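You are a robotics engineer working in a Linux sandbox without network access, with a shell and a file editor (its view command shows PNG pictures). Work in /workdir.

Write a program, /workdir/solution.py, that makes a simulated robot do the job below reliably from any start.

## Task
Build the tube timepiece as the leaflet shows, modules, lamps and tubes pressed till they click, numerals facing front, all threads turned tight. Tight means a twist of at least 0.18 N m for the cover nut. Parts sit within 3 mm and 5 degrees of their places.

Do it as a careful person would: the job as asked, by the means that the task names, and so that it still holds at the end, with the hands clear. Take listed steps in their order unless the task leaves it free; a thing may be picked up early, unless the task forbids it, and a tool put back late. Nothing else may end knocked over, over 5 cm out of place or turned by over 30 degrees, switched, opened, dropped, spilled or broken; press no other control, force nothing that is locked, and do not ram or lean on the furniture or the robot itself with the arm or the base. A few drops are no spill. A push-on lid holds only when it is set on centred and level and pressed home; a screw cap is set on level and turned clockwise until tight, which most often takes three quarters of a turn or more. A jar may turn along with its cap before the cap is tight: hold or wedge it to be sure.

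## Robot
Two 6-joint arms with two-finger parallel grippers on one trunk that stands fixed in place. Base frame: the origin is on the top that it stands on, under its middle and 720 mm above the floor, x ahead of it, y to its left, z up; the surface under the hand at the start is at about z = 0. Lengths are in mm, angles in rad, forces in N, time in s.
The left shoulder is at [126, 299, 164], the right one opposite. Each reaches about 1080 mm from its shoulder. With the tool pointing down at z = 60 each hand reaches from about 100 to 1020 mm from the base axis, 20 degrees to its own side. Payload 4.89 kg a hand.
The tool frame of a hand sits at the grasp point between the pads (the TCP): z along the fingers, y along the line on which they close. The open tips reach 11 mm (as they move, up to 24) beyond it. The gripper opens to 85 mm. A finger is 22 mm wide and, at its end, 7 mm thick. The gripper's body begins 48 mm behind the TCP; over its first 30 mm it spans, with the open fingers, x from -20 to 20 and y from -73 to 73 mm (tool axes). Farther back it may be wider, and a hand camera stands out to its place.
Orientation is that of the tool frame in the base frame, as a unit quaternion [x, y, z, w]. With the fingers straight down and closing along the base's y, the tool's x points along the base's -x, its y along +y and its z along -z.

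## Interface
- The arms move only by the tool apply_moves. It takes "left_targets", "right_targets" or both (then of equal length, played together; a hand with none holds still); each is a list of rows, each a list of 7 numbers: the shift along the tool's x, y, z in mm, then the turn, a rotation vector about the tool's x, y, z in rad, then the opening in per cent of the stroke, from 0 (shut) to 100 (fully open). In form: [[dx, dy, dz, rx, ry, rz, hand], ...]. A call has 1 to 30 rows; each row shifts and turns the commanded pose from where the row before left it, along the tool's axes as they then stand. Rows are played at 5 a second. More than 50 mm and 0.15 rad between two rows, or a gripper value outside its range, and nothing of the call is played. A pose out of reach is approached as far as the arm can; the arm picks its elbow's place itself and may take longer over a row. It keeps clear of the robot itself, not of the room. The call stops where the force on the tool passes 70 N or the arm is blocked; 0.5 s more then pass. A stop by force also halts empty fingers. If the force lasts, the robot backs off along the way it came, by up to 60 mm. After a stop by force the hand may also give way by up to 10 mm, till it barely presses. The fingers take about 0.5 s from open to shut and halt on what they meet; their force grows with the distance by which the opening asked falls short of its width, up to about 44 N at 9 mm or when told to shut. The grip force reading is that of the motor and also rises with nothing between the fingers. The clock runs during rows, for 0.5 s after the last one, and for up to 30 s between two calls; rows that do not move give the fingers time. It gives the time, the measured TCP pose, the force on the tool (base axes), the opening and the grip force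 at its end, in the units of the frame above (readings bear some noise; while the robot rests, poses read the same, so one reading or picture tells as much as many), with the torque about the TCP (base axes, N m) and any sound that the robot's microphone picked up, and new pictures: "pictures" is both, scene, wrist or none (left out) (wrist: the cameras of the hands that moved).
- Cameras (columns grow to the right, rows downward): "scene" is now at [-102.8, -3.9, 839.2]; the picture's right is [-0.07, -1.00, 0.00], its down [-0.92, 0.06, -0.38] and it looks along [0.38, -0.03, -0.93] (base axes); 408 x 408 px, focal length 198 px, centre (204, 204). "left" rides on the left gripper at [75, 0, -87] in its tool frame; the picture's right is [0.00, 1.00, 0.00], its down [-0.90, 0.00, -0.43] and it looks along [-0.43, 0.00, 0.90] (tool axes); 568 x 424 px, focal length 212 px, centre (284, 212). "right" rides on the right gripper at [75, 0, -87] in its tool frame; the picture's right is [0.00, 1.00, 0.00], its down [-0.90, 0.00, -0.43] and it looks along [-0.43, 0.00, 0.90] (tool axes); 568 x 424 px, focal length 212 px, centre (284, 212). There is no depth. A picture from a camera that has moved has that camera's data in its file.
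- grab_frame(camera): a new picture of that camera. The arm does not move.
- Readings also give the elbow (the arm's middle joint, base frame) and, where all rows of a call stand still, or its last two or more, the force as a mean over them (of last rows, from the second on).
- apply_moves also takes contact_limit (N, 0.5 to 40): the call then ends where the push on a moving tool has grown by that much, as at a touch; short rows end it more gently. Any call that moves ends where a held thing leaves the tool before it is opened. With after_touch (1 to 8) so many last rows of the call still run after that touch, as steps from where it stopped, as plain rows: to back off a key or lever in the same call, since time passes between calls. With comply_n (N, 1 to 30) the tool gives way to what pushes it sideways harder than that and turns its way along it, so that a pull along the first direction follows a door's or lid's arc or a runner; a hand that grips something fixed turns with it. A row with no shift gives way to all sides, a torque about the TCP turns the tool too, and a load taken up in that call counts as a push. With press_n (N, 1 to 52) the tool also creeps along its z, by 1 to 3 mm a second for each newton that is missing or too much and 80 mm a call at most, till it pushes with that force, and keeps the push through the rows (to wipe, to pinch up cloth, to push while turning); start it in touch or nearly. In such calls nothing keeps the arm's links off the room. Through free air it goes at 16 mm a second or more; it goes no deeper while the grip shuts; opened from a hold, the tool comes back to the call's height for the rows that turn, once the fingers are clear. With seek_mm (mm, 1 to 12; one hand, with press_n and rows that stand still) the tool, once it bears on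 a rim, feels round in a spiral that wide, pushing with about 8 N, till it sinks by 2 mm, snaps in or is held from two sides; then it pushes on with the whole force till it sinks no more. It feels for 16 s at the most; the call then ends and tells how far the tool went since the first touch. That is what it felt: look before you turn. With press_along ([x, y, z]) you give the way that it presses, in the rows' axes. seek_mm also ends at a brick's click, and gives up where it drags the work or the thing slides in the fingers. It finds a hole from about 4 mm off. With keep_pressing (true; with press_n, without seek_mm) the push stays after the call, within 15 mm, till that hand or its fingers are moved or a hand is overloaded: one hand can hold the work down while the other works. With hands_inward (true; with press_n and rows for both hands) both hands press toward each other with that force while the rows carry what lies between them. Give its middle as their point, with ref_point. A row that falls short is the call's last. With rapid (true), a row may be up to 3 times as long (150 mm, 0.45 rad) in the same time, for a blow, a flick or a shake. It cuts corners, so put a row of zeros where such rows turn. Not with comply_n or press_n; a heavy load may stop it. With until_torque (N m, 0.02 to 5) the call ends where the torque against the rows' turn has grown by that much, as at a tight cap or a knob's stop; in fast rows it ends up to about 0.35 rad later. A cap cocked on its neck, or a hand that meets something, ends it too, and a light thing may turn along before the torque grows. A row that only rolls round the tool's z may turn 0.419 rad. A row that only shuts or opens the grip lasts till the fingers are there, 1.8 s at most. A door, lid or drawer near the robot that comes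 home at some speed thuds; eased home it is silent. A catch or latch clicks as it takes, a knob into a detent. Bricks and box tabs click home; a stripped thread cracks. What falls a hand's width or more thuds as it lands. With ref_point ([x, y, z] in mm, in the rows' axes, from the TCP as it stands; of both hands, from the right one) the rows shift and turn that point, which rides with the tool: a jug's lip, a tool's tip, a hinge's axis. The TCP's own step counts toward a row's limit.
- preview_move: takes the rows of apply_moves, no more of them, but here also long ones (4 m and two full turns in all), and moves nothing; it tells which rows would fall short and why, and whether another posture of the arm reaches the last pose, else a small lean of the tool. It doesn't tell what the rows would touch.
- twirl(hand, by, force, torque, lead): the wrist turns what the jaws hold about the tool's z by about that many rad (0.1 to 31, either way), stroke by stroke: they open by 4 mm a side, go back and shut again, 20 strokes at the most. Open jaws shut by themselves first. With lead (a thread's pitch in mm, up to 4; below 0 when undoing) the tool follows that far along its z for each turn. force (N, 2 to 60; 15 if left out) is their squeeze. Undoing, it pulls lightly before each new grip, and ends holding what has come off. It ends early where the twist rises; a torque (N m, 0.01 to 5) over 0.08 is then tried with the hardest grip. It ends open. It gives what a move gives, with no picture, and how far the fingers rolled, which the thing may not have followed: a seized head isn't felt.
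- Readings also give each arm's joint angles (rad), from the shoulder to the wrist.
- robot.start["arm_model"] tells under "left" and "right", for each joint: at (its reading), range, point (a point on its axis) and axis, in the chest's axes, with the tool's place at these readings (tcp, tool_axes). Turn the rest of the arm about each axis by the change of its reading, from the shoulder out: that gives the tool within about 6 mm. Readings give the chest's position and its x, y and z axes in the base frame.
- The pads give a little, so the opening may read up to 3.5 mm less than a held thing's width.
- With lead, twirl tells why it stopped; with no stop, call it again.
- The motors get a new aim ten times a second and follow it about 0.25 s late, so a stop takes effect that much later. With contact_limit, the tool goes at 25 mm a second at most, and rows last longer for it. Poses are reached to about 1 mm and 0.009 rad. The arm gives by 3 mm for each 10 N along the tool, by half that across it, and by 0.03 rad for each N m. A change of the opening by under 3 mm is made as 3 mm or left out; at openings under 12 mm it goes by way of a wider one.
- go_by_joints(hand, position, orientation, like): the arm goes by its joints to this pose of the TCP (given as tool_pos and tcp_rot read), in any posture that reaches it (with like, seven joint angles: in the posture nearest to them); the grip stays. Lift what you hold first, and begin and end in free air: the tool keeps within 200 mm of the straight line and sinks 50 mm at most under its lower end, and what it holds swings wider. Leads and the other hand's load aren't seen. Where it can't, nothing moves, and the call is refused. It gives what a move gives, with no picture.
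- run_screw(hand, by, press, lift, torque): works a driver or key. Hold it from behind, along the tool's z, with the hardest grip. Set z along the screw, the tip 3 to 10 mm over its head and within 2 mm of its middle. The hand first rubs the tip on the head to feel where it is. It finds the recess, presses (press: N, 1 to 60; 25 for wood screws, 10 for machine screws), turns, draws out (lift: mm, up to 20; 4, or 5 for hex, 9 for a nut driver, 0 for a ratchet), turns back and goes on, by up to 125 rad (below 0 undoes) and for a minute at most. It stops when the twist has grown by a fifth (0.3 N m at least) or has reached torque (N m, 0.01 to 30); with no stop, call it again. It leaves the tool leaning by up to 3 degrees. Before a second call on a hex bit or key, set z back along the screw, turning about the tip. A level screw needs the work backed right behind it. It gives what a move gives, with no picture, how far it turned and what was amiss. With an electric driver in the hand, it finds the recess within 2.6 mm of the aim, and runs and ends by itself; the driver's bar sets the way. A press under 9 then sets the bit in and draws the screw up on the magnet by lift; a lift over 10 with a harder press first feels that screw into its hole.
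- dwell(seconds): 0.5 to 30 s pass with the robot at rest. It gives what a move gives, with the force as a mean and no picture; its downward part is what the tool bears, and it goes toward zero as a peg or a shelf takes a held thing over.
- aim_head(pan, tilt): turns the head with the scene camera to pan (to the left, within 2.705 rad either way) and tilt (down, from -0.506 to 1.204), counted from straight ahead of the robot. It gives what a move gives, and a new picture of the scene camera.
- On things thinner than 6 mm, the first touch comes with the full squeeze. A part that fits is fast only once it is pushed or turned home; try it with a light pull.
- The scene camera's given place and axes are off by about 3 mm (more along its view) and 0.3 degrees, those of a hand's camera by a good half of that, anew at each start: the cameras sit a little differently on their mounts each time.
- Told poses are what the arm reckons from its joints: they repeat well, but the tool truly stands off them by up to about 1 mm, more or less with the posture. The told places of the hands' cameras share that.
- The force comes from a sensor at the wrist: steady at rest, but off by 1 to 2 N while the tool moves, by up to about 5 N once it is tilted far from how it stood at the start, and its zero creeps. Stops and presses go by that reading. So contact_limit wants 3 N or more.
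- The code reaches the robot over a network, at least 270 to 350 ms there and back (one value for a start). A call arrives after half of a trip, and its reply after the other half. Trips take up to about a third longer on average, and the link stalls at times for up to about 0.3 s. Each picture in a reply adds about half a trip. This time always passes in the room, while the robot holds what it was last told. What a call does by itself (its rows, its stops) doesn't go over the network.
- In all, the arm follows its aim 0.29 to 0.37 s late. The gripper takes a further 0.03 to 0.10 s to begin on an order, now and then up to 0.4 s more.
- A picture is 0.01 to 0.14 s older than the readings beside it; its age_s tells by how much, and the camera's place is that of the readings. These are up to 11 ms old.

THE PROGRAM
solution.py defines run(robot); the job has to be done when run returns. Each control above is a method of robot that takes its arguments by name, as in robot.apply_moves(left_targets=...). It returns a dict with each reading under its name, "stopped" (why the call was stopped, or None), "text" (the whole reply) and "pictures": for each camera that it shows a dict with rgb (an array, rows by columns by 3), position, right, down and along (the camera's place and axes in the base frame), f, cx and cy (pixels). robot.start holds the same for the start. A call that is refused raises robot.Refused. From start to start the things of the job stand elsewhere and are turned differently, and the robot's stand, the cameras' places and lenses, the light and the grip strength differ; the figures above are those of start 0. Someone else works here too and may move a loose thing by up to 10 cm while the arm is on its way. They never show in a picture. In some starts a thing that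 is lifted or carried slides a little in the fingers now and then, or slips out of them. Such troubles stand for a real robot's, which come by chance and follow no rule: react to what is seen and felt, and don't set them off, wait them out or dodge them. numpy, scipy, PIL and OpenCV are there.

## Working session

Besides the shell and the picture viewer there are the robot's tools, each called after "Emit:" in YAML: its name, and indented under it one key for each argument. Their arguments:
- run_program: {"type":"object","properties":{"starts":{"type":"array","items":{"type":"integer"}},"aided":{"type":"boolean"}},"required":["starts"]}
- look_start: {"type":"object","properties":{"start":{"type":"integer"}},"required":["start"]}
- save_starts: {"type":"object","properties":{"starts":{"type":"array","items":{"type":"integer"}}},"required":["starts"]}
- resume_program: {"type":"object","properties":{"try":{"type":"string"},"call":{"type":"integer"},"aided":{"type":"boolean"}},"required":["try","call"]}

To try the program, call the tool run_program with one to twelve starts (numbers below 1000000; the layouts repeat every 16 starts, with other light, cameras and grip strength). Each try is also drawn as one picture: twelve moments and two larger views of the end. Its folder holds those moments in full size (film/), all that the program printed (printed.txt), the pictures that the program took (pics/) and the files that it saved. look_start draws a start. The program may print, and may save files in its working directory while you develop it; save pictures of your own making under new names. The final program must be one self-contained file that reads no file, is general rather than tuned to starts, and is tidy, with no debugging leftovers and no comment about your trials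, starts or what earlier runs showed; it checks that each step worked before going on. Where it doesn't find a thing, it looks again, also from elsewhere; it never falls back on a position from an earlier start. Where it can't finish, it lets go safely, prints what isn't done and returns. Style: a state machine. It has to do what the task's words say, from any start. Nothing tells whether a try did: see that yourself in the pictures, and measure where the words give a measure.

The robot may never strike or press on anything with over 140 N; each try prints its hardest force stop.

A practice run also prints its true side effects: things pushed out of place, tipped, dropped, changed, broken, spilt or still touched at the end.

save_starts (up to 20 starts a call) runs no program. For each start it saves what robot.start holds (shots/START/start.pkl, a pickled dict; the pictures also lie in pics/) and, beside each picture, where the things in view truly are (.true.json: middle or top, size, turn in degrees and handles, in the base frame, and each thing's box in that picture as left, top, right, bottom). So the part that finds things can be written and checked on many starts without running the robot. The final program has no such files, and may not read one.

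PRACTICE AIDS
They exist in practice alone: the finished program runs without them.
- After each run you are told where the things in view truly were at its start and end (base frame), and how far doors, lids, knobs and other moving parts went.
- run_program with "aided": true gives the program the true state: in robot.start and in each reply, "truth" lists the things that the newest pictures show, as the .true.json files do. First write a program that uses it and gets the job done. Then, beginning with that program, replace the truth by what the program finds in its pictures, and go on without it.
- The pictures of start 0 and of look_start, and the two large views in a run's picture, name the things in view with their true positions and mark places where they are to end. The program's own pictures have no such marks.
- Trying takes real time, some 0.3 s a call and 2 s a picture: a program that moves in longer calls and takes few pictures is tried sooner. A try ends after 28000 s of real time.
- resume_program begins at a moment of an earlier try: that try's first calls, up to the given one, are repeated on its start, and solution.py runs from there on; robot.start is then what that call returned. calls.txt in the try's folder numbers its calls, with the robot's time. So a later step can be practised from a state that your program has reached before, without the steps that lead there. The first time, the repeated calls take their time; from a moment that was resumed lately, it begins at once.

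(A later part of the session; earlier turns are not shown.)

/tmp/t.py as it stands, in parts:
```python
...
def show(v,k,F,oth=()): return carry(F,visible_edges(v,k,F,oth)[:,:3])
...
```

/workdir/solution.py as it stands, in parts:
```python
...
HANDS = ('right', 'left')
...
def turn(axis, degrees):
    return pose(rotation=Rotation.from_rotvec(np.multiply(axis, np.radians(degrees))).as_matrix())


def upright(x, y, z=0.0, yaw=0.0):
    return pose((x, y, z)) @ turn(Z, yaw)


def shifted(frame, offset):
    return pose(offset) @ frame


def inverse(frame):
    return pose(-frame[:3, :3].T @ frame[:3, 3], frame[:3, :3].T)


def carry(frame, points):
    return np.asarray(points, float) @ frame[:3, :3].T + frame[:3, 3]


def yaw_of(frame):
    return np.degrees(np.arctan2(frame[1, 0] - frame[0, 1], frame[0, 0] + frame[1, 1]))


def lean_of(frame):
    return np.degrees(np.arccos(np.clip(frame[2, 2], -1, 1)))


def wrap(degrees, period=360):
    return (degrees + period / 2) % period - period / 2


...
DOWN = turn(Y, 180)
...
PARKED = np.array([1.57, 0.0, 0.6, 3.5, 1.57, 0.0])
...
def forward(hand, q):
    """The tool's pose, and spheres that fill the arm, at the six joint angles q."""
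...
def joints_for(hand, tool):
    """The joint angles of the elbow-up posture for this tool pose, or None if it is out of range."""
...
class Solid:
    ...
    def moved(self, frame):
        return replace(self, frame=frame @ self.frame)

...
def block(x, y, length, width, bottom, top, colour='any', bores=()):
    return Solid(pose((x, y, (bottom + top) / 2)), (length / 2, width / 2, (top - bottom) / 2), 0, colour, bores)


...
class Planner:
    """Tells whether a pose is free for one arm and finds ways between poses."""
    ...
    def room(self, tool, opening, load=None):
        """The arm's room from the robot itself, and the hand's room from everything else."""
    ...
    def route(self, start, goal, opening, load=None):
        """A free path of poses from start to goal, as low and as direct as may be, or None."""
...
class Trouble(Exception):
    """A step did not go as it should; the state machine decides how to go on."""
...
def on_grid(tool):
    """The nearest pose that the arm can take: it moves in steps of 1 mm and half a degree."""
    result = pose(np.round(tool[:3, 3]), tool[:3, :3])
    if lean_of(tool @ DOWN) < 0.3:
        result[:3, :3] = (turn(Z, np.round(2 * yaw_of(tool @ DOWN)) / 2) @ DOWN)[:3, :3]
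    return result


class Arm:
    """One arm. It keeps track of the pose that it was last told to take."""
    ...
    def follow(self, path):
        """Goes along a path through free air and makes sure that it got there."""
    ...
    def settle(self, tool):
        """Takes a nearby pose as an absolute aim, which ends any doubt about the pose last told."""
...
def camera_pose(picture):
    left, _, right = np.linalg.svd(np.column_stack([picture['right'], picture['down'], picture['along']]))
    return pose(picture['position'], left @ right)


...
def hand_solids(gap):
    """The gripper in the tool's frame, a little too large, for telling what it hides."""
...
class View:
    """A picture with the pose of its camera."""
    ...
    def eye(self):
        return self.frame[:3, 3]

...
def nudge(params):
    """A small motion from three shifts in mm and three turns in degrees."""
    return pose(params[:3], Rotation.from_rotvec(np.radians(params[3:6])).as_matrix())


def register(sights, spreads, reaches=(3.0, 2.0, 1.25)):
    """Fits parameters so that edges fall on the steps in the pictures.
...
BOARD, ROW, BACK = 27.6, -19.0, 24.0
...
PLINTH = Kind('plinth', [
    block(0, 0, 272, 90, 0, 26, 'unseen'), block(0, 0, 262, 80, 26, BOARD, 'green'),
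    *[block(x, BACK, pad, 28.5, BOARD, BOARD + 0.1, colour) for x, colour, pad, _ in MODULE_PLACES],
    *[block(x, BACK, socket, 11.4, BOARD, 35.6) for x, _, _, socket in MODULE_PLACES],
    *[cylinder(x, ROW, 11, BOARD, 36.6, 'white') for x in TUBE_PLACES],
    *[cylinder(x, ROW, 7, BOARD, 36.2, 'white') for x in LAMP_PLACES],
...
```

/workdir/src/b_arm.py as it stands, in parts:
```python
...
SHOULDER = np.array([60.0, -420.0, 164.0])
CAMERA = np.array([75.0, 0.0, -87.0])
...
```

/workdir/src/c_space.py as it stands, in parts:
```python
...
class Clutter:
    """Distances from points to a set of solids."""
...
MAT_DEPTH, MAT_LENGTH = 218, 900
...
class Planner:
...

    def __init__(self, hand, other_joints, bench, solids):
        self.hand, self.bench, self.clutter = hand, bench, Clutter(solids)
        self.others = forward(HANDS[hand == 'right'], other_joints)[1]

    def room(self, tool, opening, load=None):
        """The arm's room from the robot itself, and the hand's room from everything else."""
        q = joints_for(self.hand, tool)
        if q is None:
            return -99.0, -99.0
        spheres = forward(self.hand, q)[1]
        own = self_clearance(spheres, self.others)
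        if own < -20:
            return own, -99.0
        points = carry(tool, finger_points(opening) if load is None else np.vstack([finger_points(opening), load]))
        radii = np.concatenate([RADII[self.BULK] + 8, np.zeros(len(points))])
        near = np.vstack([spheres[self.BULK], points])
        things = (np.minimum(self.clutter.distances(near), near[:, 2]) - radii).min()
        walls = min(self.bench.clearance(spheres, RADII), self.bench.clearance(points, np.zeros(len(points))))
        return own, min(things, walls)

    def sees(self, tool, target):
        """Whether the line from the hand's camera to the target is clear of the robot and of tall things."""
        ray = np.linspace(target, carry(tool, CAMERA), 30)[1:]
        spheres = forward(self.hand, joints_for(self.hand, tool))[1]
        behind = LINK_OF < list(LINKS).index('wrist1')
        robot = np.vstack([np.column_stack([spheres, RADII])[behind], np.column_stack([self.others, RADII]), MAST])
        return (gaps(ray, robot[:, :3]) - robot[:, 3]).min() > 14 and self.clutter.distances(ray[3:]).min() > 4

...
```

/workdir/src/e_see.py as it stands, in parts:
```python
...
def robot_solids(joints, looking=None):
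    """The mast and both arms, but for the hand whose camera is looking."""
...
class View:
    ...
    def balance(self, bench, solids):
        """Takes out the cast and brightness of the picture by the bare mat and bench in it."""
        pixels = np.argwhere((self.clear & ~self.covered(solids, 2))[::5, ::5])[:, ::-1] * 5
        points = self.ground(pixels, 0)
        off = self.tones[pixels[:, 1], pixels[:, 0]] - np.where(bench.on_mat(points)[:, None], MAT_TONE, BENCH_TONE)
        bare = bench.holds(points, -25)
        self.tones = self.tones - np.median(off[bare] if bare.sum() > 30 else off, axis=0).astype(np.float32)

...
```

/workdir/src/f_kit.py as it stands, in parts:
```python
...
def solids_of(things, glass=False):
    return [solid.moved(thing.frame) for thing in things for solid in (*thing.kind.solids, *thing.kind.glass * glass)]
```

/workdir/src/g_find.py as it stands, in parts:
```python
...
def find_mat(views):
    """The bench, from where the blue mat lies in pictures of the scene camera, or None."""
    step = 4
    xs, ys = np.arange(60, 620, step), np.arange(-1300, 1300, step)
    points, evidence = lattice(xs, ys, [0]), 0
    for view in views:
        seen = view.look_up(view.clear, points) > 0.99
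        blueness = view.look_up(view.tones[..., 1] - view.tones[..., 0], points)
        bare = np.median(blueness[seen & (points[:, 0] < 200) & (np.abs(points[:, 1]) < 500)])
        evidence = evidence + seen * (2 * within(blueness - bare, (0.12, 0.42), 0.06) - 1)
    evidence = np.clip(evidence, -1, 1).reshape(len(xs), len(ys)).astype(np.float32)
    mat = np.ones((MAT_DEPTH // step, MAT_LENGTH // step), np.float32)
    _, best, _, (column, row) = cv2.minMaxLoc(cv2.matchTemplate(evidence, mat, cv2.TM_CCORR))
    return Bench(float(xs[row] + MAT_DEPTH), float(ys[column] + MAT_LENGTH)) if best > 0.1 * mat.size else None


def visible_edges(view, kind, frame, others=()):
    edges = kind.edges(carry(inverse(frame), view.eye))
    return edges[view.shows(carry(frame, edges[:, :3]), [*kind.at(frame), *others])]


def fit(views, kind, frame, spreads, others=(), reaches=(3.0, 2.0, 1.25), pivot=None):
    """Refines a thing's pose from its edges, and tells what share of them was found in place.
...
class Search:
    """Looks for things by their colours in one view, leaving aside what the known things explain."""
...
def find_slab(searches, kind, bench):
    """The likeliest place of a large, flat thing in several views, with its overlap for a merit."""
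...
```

View /workdir/view/a.png

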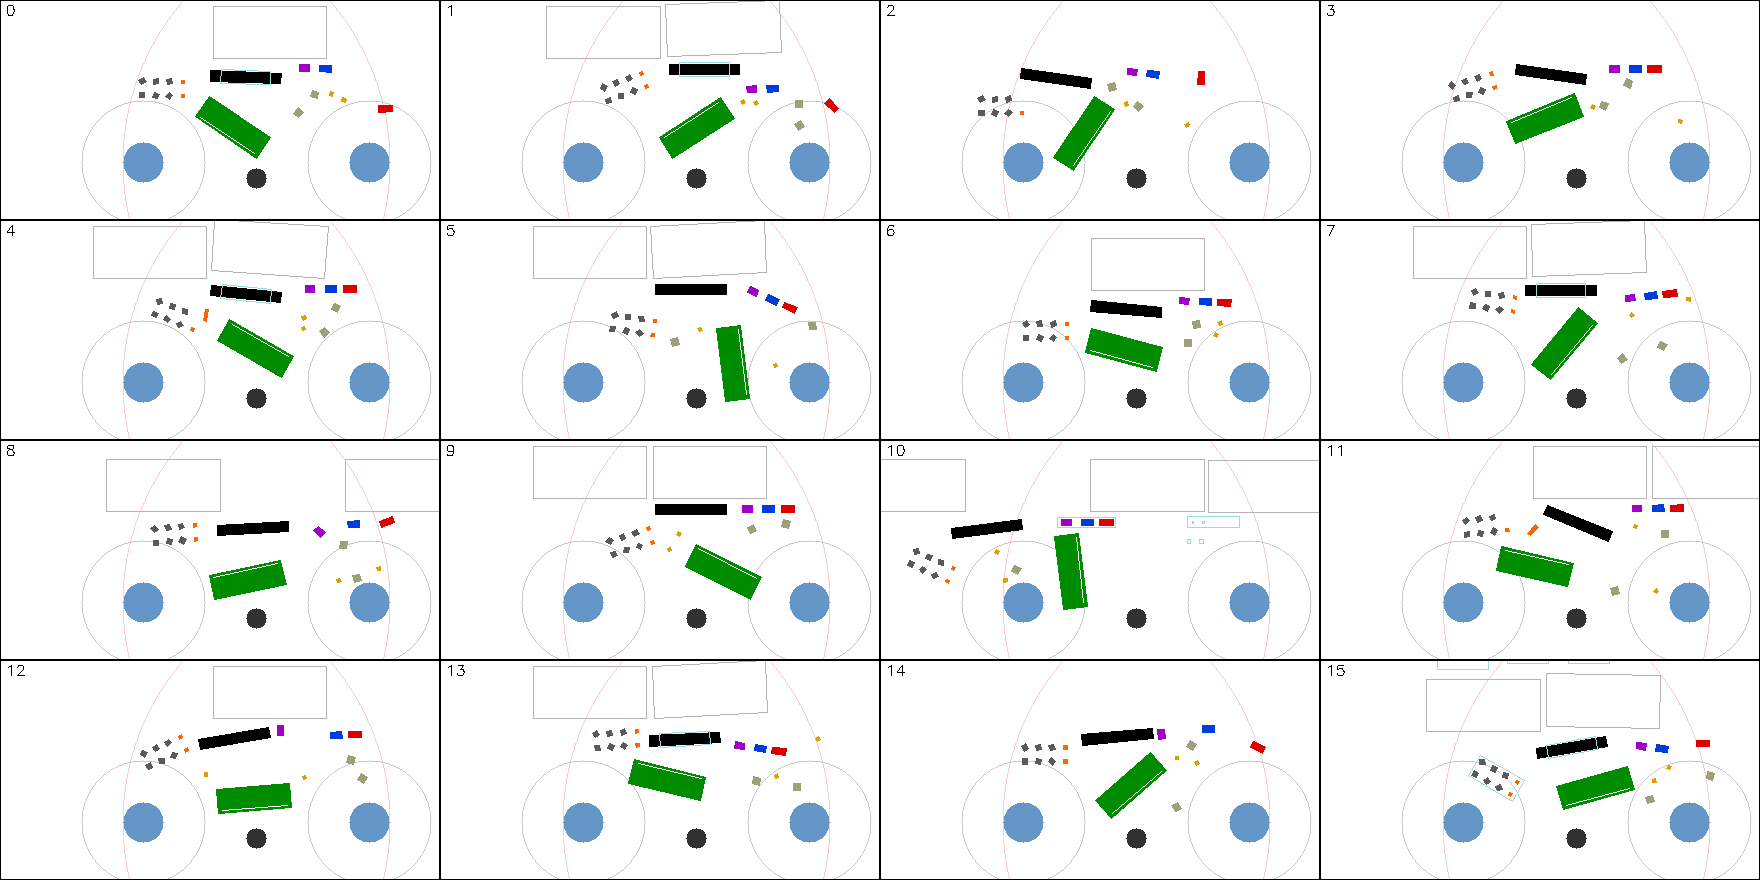

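```bash
cd /workdir && cat > mk.sh <<'E'
#!/bin/sh
# usage: mk.sh [experiment.py]  -> solution.py from the library parts and an experiment
cd /workdir && cat src/[a-z]_*.py "$@" > solution.py
E
cat > src/i_cell.py <<'E'


# ---------------------------------------------------------------- the robot at its bench

UNCHARTED = block(150, 0, 700, 3000, 0, 80)
NEAR, WIDE = 170.0, 330.0


@dataclass
class Shot:
    """A picture of a hand's camera, with how the robot stood."""
    hand: str
    picture: dict
    blockers: list


class Cell:
    """The robot, with what it has learnt of its cameras, of the bench and of the things on it."""

    def __init__(self, robot):
        self.robot, self.bench, self.things = robot, None, []
        self.arms = {hand: Arm(robot, hand) for hand in HANDS}
        self.arm, self.parked, self.charted = self.arms[HANDS[0]], set(), False
        self.lenses = {}
        self.load = self.held = None

    @property
    def joints(self):
        return {hand: arm.joints for hand, arm in self.arms.items()}

    def all_of(self, kind):
        return [thing for thing in self.things if thing.kind is kind]

    @property
    def plinth(self):
        return self.all_of(PLINTH)[0]

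    def apart_from(self, *things):
        return [thing for thing in self.things if thing not in things and thing is not self.load]

    def planner(self, hand, *without):
        other = HANDS[hand == 'right']
        solids = solids_of(self.apart_from(*without), glass=True) + [UNCHARTED] * (not self.charted)
        return Planner(hand, PARKED if self.parked else self.arms[other].joints, self.bench, solids)

    def travel(self, arm, tool):
        load = carry(self.held, self.load.kind.points) if self.load else None
        path = self.planner(arm.hand).route(arm.aim, tool, arm.opening, load)
        if path is None:
            raise Trouble(f'no free way for the {arm.hand} arm')
        if path:
            arm.follow(path)

    def park(self, hand):
        if hand not in self.parked:
            self.travel(self.arms[hand], forward(hand, PARKED)[0])
            self.parked.add(hand)

    def go(self, hand, tool):
        """Takes this hand to a pose through free air, with the other arm parked."""
        self.park(HANDS[hand == 'right'])
        self.arm = self.arms[hand]
        self.parked.discard(hand)
        self.travel(self.arm, on_grid(tool))
        self.arm.settle(on_grid(tool))

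    def overview(self, pan):
        picture = self.robot.aim_head(pan=pan, tilt=1.15)['pictures']['scene']
        return View(picture, camera_pose(picture), robot_solids(self.joints))

    def shoot(self):
        arm = self.arm
        picture = self.robot.grab_frame(camera=arm.hand)['pictures'][arm.hand]
        fingers = [solid.moved(arm.aim) for solid in hand_solids(arm.gap)]
        return Shot(arm.hand, picture, robot_solids(self.joints, arm.hand) + fingers)

    def view(self, shot):
        mount, zoom = self.lenses.get(shot.hand, (np.eye(4), 1.0))
        view = View(shot.picture, camera_pose(shot.picture) @ mount, shot.blockers, zoom)
        view.balance(self.bench, solids_of(self.things, glass=True))
        return view

    def vantages(self, hands, target, reach, slant, dislike):
        """Free poses from which a hand's camera sees the target, the most fitting first."""
        options = []
        for hand, azimuth, lean, stretch in itertools.product(hands, range(0, 360, 15), (0, 12, -12, 24, 36),
                                                              (1, 1.2, 1.5)):
            aside = np.clip(slant + lean, 12, 27)
            tool = turn(Z, azimuth) @ DOWN @ turn(Y, aside - slant - lean)
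            ray = reach * stretch * carry(turn(Y, -aside), Z)
            tool = shifted(tool, target - carry(tool, CAMERA + ray))
            q = joints_for(hand, tool)
            if q is not None:
                effort = 5 * np.abs(q - self.arms[hand].joints).max() + 15 * (hand in self.parked)
                options.append((abs(lean) + 60 * (stretch - 1) + effort + dislike(carry(tool, CAMERA)), hand, tool))
        planners = {hand: self.planner(hand) for hand in hands}
        for _, hand, tool in sorted(options, key=lambda option: option[0]):
            own, things = planners[hand].room(tool, self.arms[hand].opening)
            if own > 10 and things > 18 and planners[hand].sees(tool, target):
                yield hand, tool

    def look_at(self, target, reach=NEAR, slant=20, earlier=(), side=None, hands=HANDS):
        """A picture of the target, or None. It is taken slant degrees from overhead, from a given side if
        there is one, and else from another direction than the earlier cameras."""
        def dislike(eye):
            way = (eye - target) / np.linalg.norm(eye - target)
            if side is not None:
                return abs(wrap(np.degrees(np.arctan2(way[1], way[0])) - side))
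            return sum(3 * max(40 - np.degrees(np.arccos(min(way @ (other - target) / np.linalg.norm(other - target), 1))), 0)
                       for other in earlier)

        for hand, tool in itertools.islice(self.vantages(hands, np.array(target, float), reach, slant, dislike), 3):
            try:
                self.go(hand, tool)
                return self.shoot()
            except Trouble as trouble:
                print(f'{trouble}; trying another place to look from')
        return None

    def calibrate(self, hand):
        """Learns how a hand's camera sits on its mount from several pictures of the plinth."""
        plinth, shots = self.plinth, []
        for place, reach, slant in ((0, 300, 10), (-50, NEAR, 30), (50, NEAR, 30), (0, 210, 35)):
            eyes = [shot.picture['position'] for shot in shots]
            shot = self.look_at(carry(plinth.frame, (place, 0, BOARD)), reach, slant, eyes, hands=[hand])
            if shot:
                shots.append(shot)
                plinth.frame = find_plinth(self.view(shot), self.bench, plinth.frame)
        if len(shots) < 3:
            raise Trouble(f'the {hand} camera gets no view of the plinth')
        mount, zoom = self.lenses.get(hand, (np.eye(4), 1.0))
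        for reaches in ((6, 4, 3), (3, 2, 1.25)):
            sights = [(view, visible_edges(view, PLINTH, plinth.frame),
                       lambda p, camera=view.frame: np.diag([1 + p[9] / 100, 1 + p[9] / 100, 1, 1])
                       @ inverse(camera @ nudge(p)) @ plinth.frame @ upright(p[6], p[7], 0, p[8]))
                      for view in map(self.view, shots)]
            p, share, _ = register(sights, (1.5, 1.5, 2, 0.25, 0.25, 0.25, 3, 3, 1, 0.3), reaches)
            mount, zoom = self.lenses[hand] = mount @ nudge(p), zoom * (1 + p[9] / 100)
            plinth.frame = plinth.frame @ upright(p[6], p[7], 0, p[8])
        print(hand, 'lens', mount[:3, 3], np.degrees(Rotation.from_matrix(mount[:3, :3]).as_rotvec()), zoom, share)
        if share < 0.4:
            del self.lenses[hand]
            raise Trouble(f'the pictures of the {hand} camera do not agree')
        return shots
E
cat >> src/g_find.py <<'E'


LEVEL = np.array([3, 3, 0, 0, 0, 1.0])


def home_in(views, kind, frame, spreads, others=(), pivot=None):
    """Fits a pose in a wide and then in a narrow stage."""
    frame, _ = fit(views, kind, frame, spreads, others, (8, 6, 4), pivot)
    return fit(views, kind, frame, spreads, others, pivot=pivot)


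def find_plinth(view, bench, frame, others=()):
    """The plinth's pose in a view: near the given pose if it fits there, else wherever its colours show."""
    found, share = home_in([view], PLINTH, frame, LEVEL, others)
    if share < 0.5:
        rough = find_slab([Search(view, bench, [])], PLINTH, bench).frame
        found, share = max([(found, share), home_in([view], PLINTH, rough, LEVEL, others)], key=lambda fit: fit[1])
    if share < 0.3:
        raise Trouble('the plinth does not show')
    return found
E
cat > dev/x_dbg.py <<'E'


import pickle, time, traceback
np.set_printoptions(precision=2, suppress=True, linewidth=200)
def pack(solids): return [(s.frame,s.half,s.radius) for s in solids]
_shoot=Cell.shoot; _count=[0]; _last=[None]
def shoot(self):
    shot=_shoot(self); a=self.arm
    pickle.dump(dict(hand=shot.hand,pic=shot.picture,blockers=pack(shot.blockers),aim=a.aim,gap=a.gap,lenses=self.lenses,bench=(self.bench.far,self.bench.left),things=[(t.kind.name,t.frame,t.merit,getattr(t,'seat',None)) for t in self.things],load=self.load and self.load.kind.name,held=self.held,t=a.reply['time_s']),open('s%03d.pkl'%_count[0],'wb'))
    print('   shot',_count[0],shot.hand,'t',a.reply['time_s'],a.aim[:3,3],'yaw %.0f lean %.0f'%(yaw_of(a.aim@DOWN),lean_of(a.aim@DOWN)),flush=True); _count[0]+=1
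    return shot
Cell.shoot=shoot
E
cat > dev/e30.py <<'E'
def run(robot):
    c=Cell(robot); v=c.overview(0.0); c.bench=find_mat([v]); print(c.bench)
    for h in HANDS: c.park(h)
    v=c.overview(0.0); c.bench=find_mat([v]); print(c.bench, c.arm.reply['time_s']); v.balance(c.bench,[])
    P=find_slab([Search(v,c.bench,[])],PLINTH,c.bench); c.things.append(P); print('plinth',P.frame[:3,3],yaw_of(P.frame),P.merit)
    for h in ('left','right'):
        try: c.calibrate(h)
        except Trouble as e: print(e)
        print('plinth',P.frame[:3,3],yaw_of(P.frame))
        for k in range(4):
            y=c.bench.left-110-260*k
            if (y>0)==(h=='left'): print(c.look_at((c.bench.far-170,y,0),WIDE,10,hands=[h]) is not None)
E
./mk.sh dev/x_dbg.py dev/e30.py && python -c "import solution"
```

```text
(no output)
```

Emit:
run_program:
  starts: [0,10,2,8]

```text
start 0: the program ran to its end; ended at 59 s after 16 calls; force stops 0; side effects: none; picture: runs/033_start0/film.png
truly, at the start (base frame, mm): clock plinth middle [188.0, 87.0, 26.0], turned -124.0 degrees; cover spacer middle [312.0, -278.0, 6.0], turned 169.0 degrees; clock cover middle [374.0, 40.0, 14.0], turned -92.0 degrees; controller module middle [405.0, -255.0, 16.0], turned -92.0 degrees; timekeeper module middle [408.0, -178.0, 16.0], turned -92.0 degrees; cover nut middle [310.0, -215.0, 8.0], turned 75.0 degrees; digit tube middle [307.0, 423.0, 39.0], turned -91.0 degrees; digit tube middle [359.0, 422.0, 39.0], turned -56.0 degrees; digit tube middle [306.0, 373.0, 39.0], turned -111.0 degrees; digit tube middle [358.0, 372.0, 39.0], turned -81.0 degrees; digit tube middle [305.0, 323.0, 39.0], turned -131.0 degrees; digit tube middle [357.0, 322.0, 39.0], turned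 -76.0 degrees; dot lamp middle [304.0, 273.0, 29.0], turned -91.0 degrees; dot lamp middle [356.0, 272.0, 29.0], turned -91.0 degrees; leaflet middle [539.0, -50.0, 133.0], turned -90.0 degrees; cover rest middle [374.0, 40.0, 6.0], turned -92.0 degrees
truly, at the end (base frame, mm): clock plinth middle [188.0, 87.0, 26.0], turned -124.0 degrees; cover spacer middle [312.0, -278.0, 6.0], turned 169.0 degrees; cover spacer middle [289.0, -324.0, 6.0], turned -17.0 degrees; clock cover middle [374.0, 40.0, 14.0], turned -92.0 degrees; supply module middle [257.0, -478.0, 10.0], turned 91.0 degrees; controller module middle [405.0, -255.0, 16.0], turned -92.0 degrees; timekeeper module middle [408.0, -178.0, 16.0], turned -92.0 degrees; cover nut middle [242.0, -156.0, 8.0], turned -41.0 degrees; cover nut middle [310.0, -215.0, 8.0], turned 75.0 degrees; digit tube middle [307.0, 423.0, 39.0], turned -91.0 degrees; digit tube middle [359.0, 422.0, 39.0], turned -56.0 degrees; digit tube middle [306.0, 373.0, 39.0], turned -111.0 degrees; digit tube middle [358.0, 372.0, 39.0], turned -81.0 degrees; digit tube middle [305.0, 323.0, 39.0], turned -131.0 degrees; digit tube middle [357.0, 322.0, 39.0], turned -76.0 degrees; dot lamp middle [304.0, 273.0, 29.0], turned -91.0 degrees
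Bench(far=442.0, left=472.0)
Bench(far=442.0, left=472.0) 14.7
plinth [186.  88.   0.] -123.00000000000001 0.586906092338422
   shot 0 left t 35.7 [192.  90. 381.] yaw -165 lean 2
the left camera gets no view of the plinth
plinth [188.14  86.6    0.  ] -123.87956717357373
False
False
   shot 1 right t 58.6 [184.  91. 381.] yaw -45 lean 2
the right camera gets no view of the plinth
plinth [189.39  86.59   0.  ] -123.82344987140586
False
False

start 10: the program ran to its end; ended at 64 s after 16 calls; force stops 0; side effects: none; picture: runs/033_start10/film.png
truly, at the start (base frame, mm): clock plinth middle [174.0, 244.0, 26.0], turned 7.0 degrees; cover spacer middle [246.0, 517.0, 6.0], turned 153.0 degrees; clock cover middle [331.0, 553.0, 14.0], turned -83.0 degrees; supply module middle [355.0, 112.0, 17.0], turned -90.0 degrees; controller module middle [355.0, 182.0, 16.0], turned -90.0 degrees; timekeeper module middle [355.0, 260.0, 16.0], turned -90.0 degrees; cover nut middle [179.0, 445.0, 8.0], turned 152.0 degrees; digit tube middle [201.0, 836.0, 39.0], turned -115.0 degrees; digit tube middle [248.0, 814.0, 39.0], turned -80.0 degrees; digit tube middle [179.0, 791.0, 39.0], turned -135.0 degrees; digit tube middle [226.0, 769.0, 39.0], turned -105.0 degrees; digit tube middle [158.0, 746.0, 39.0], turned -155.0 degrees; digit tube middle [205.0, 724.0, 39.0], turned -100.0 degrees; dot lamp middle [184.0, 679.0, 29.0], turned -115.0 degrees; leaflet middle [491.0, 845.0, 133.0], turned 90.0 degrees; leaflet middle [491.0, -40.0, 133.0], turned 90.0 degrees
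truly, at the end (base frame, mm): clock plinth middle [174.0, 244.0, 26.0], turned 7.0 degrees; cover spacer middle [246.0, 517.0, 6.0], turned 153.0 degrees; cover spacer middle [141.0, 485.0, 6.0], turned 94.0 degrees; clock cover middle [331.0, 553.0, 14.0], turned -83.0 degrees; supply module middle [355.0, 112.0, 17.0], turned -90.0 degrees; controller module middle [355.0, 182.0, 16.0], turned -90.0 degrees; timekeeper module middle [355.0, 260.0, 16.0], turned -90.0 degrees; cover nut middle [179.0, 445.0, 8.0], turned 152.0 degrees; cover nut middle [36.0, 105.0, 8.0], turned -36.0 degrees; digit tube middle [201.0, 836.0, 39.0], turned -115.0 degrees; digit tube middle [248.0, 814.0, 39.0], turned -80.0 degrees; digit tube middle [179.0, 791.0, 39.0], turned -135.0 degrees; digit tube middle [226.0, 769.0, 39.0], turned -105.0 degrees; digit tube middle [158.0, 746.0, 39.0], turned -155.0 degrees; digit tube middle [205.0, 724.0, 39.0], turned -100.0 degrees; dot lamp middle [137.0, 701.0, 29.0], turned -115.0 degrees
Bench(far=390.0, left=924.0)
Bench(far=390.0, left=924.0) 10.4
plinth [171. 243.   0.] 6.000000000000001 0.49927291032453075
   shot 0 left t 36.3 [176. 246. 381.] yaw -150 lean 2
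the left camera gets no view of the plinth
plinth [173.84 244.05   0.  ] 7.625306243225053
False
False
False
False
   shot 1 right t 63.6 [169. 248. 381.] yaw -45 lean 2
the right camera gets no view of the plinth
plinth [176.28 241.47   0.  ] 7.33316638759978

start 2: the program ran to its end; ended at 67 s after 16 calls; force stops 0; side effects: none; picture: runs/033_start2/film.png
truly, at the start (base frame, mm): clock plinth middle [166.0, 194.0, 26.0], turned -34.0 degrees; cover spacer middle [197.0, -188.0, 6.0], turned -64.0 degrees; cover spacer middle [275.0, 38.0, 6.0], turned 17.0 degrees; clock cover middle [369.0, 299.0, 14.0], turned -98.0 degrees; supply module middle [371.0, -239.0, 10.0], turned -2.0 degrees; controller module middle [385.0, -62.0, 16.0], turned -96.0 degrees; timekeeper module middle [393.0, 16.0, 16.0], turned -96.0 degrees; cover nut middle [265.0, -6.0, 8.0], turned 139.0 degrees; cover nut middle [338.0, 91.0, 8.0], turned 15.0 degrees; digit tube middle [241.0, 574.0, 39.0], turned -90.0 degrees; digit tube middle [293.0, 574.0, 39.0], turned -55.0 degrees; digit tube middle [241.0, 524.0, 39.0], turned -110.0 degrees; digit tube middle [293.0, 524.0, 39.0], turned -80.0 degrees; digit tube middle [241.0, 474.0, 39.0], turned -130.0 degrees; digit tube middle [293.0, 474.0, 39.0], turned -75.0 degrees; dot lamp middle [241.0, 424.0, 29.0], turned -90.0 degrees
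truly, at the end (base frame, mm): clock plinth middle [166.0, 194.0, 26.0], turned -34.0 degrees; cover spacer middle [197.0, -188.0, 6.0], turned -64.0 degrees; cover spacer middle [275.0, 38.0, 6.0], turned 17.0 degrees; clock cover middle [369.0, 299.0, 14.0], turned -98.0 degrees; supply module middle [371.0, -239.0, 10.0], turned -2.0 degrees; controller module middle [385.0, -62.0, 16.0], turned -96.0 degrees; timekeeper module middle [393.0, 16.0, 16.0], turned -96.0 degrees; cover nut middle [265.0, -6.0, 8.0], turned 139.0 degrees; cover nut middle [338.0, 91.0, 8.0], turned 15.0 degrees; digit tube middle [241.0, 574.0, 39.0], turned -90.0 degrees; digit tube middle [293.0, 574.0, 39.0], turned -55.0 degrees; digit tube middle [241.0, 524.0, 39.0], turned -110.0 degrees; digit tube middle [293.0, 524.0, 39.0], turned -80.0 degrees; digit tube middle [241.0, 474.0, 39.0], turned -130.0 degrees; digit tube middle [293.0, 474.0, 39.0], turned -75.0 degrees; dot lamp middle [241.0, 424.0, 29.0], turned -90.0 degrees
Bench(far=442.0, left=684.0)
Bench(far=442.0, left=684.0) 11.7
plinth [165. 201.   0.] -33.0 0.5979136543011356
   shot 0 left t 39.0 [170. 204. 381.] yaw -150 lean 2
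the left camera gets no view of the plinth
plinth [164.76 192.35   0.  ] -34.03870567377466
False
False
False
   shot 1 right t 66.0 [160. 197. 381.] yaw -45 lean 2
the right camera gets no view of the plinth
plinth [167.59 194.43  -0.  ] -33.86827887145424
False

start 8: the program crashed; ended at 11 s after 3 calls; force stops 0; side effects: none; picture: runs/033_start8/film.png
truly, at the start (base frame, mm): clock plinth middle [142.0, 33.0, 26.0], turned 102.0 degrees; clock cover middle [332.0, 13.0, 14.0], turned -87.0 degrees; supply module middle [355.0, -483.0, 13.0], turned -69.0 degrees; controller module middle [348.0, -360.0, 16.0], turned -86.0 degrees; timekeeper module middle [320.0, -234.0, 8.0], turned -134.0 degrees; cover nut middle [271.0, -322.0, 8.0], turned 87.0 degrees; digit tube middle [279.0, 373.0, 39.0], turned -85.0 degrees; digit tube middle [331.0, 378.0, 39.0], turned -50.0 degrees; digit tube middle [283.0, 323.0, 39.0], turned -105.0 degrees; digit tube middle [335.0, 328.0, 39.0], turned -75.0 degrees; digit tube middle [288.0, 274.0, 39.0], turned -125.0 degrees; digit tube middle [340.0, 278.0, 39.0], turned -70.0 degrees; dot lamp middle [292.0, 224.0, 29.0], turned -85.0 degrees; dot lamp middle [344.0, 228.0, 29.0], turned -85.0 degrees; leaflet middle [492.0, -540.0, 133.0], turned 90.0 degrees; leaflet middle [491.0, 345.0, 133.0], turned 90.0 degrees
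truly, at the end (base frame, mm): clock plinth middle [142.0, 33.0, 26.0], turned 102.0 degrees; clock cover middle [332.0, 13.0, 14.0], turned -87.0 degrees; supply module middle [355.0, -483.0, 13.0], turned -69.0 degrees; controller module middle [348.0, -360.0, 16.0], turned -86.0 degrees; timekeeper module middle [320.0, -234.0, 8.0], turned -134.0 degrees; digit tube middle [279.0, 373.0, 39.0], turned -85.0 degrees; digit tube middle [331.0, 378.0, 39.0], turned -50.0 degrees; digit tube middle [283.0, 323.0, 39.0], turned -105.0 degrees; digit tube middle [335.0, 328.0, 39.0], turned -75.0 degrees; digit tube middle [288.0, 274.0, 39.0], turned -125.0 degrees; digit tube middle [340.0, 278.0, 39.0], turned -70.0 degrees; dot lamp middle [292.0, 224.0, 29.0], turned -85.0 degrees; dot lamp middle [344.0, 228.0, 29.0], turned -85.0 degrees; leaflet middle [491.0, 345.0, 133.0], turned 90.0 degrees; hood nut middle [675.0, 246.0, 125.0], turned 90.0 degrees; yellow scrap tray middle [675.0, 420.0, 13.0], turned 90.0 degrees
Bench(far=382.0, left=236.0)
Traceback (most recent call last):
  File "solution.py", line 1360, in run
    for h in HANDS: c.park(h)
                    ~~~~~~^^^
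  File "solution.py", line 1257, in park
    self.travel(self.arms[hand], forward(hand, PARKED)[0])
    ~~~~~~~~~~~^^^^^^^^^^^^^^^^^^^^^^^^^^^^^^^^^^^^^^^^^^^
  File "solution.py", line 1251, in travel
    raise Trouble(f'no free way for the {arm.hand} arm')
<run_path>.Trouble: no free way for the left arm
```

```bash
cd /workdir && cut -c1-150 runs/033_start0/calls.txt; python - <<'E'
import re
p='src/c_space.py'; s=open(p).read()
s=s.replace('''    def __init__(self, hand, other_joints, bench, solids):
        self.hand, self.bench, self.clutter = hand, bench, Clutter(solids)
''','''    def __init__(self, hand, other_joints, bench, solids, floor=0.0):
        self.hand, self.bench, self.clutter, self.floor = hand, bench, Clutter(solids), floor
''').replace("near[:, 2]) - radii).min()","near[:, 2] - self.floor) - radii).min()")
open(p,'w').write(s)
p='src/i_cell.py'; s=open(p).read()
s=s.replace('''UNCHARTED = block(150, 0, 700, 3000, 0, 80)
NEAR, WIDE = 170.0, 330.0''','''NEAR, WIDE, TALLEST = 170.0, 330.0, 75.0''')
s=s.replace('''        other = HANDS[hand == 'right']
        solids = solids_of(self.apart_from(*without), glass=True) + [UNCHARTED] * (not self.charted)
        return Planner(hand, PARKED if self.parked else self.arms[other].joints, self.bench, solids)
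''','''        other = PARKED if self.parked else self.arms[HANDS[hand == 'right']].joints
        return Planner(hand, other, self.bench, solids_of(self.apart_from(*without), glass=True), self.floor)
''').replace("self.arm, self.parked, self.charted = self.arms[HANDS[0]], set(), False","self.arm, self.parked, self.floor = self.arms[HANDS[0]], set(), TALLEST")
open(p,'w').write(s)
p='src/g_find.py'; s=open(p).read()
s=s.replace("np.arange(-1300, 1300, step)","np.arange(-SHOULDER[1] - 20 - MAT_LENGTH, 1300, step)")
open(p,'w').write(s)
E
./mk.sh dev/x_dbg.py dev/e30.py
```

```text
1 1.3 s aim_head
2 9.1 s apply_moves
3 14.7 s apply_moves
4 21.7 s apply_moves
5 24.1 s apply_moves
6 25.4 s aim_head
7 33.1 s apply_moves
8 34.5 s apply_moves
9 35.7 s go_by_joints
10 36.0 s grab_frame
11 44.9 s apply_moves
12 46.3 s apply_moves
13 54.3 s apply_moves
14 57.4 s apply_moves
15 58.6 s go_by_joints
16 59.0 s grab_frame
```

View /workdir/runs/033_start0/film.png

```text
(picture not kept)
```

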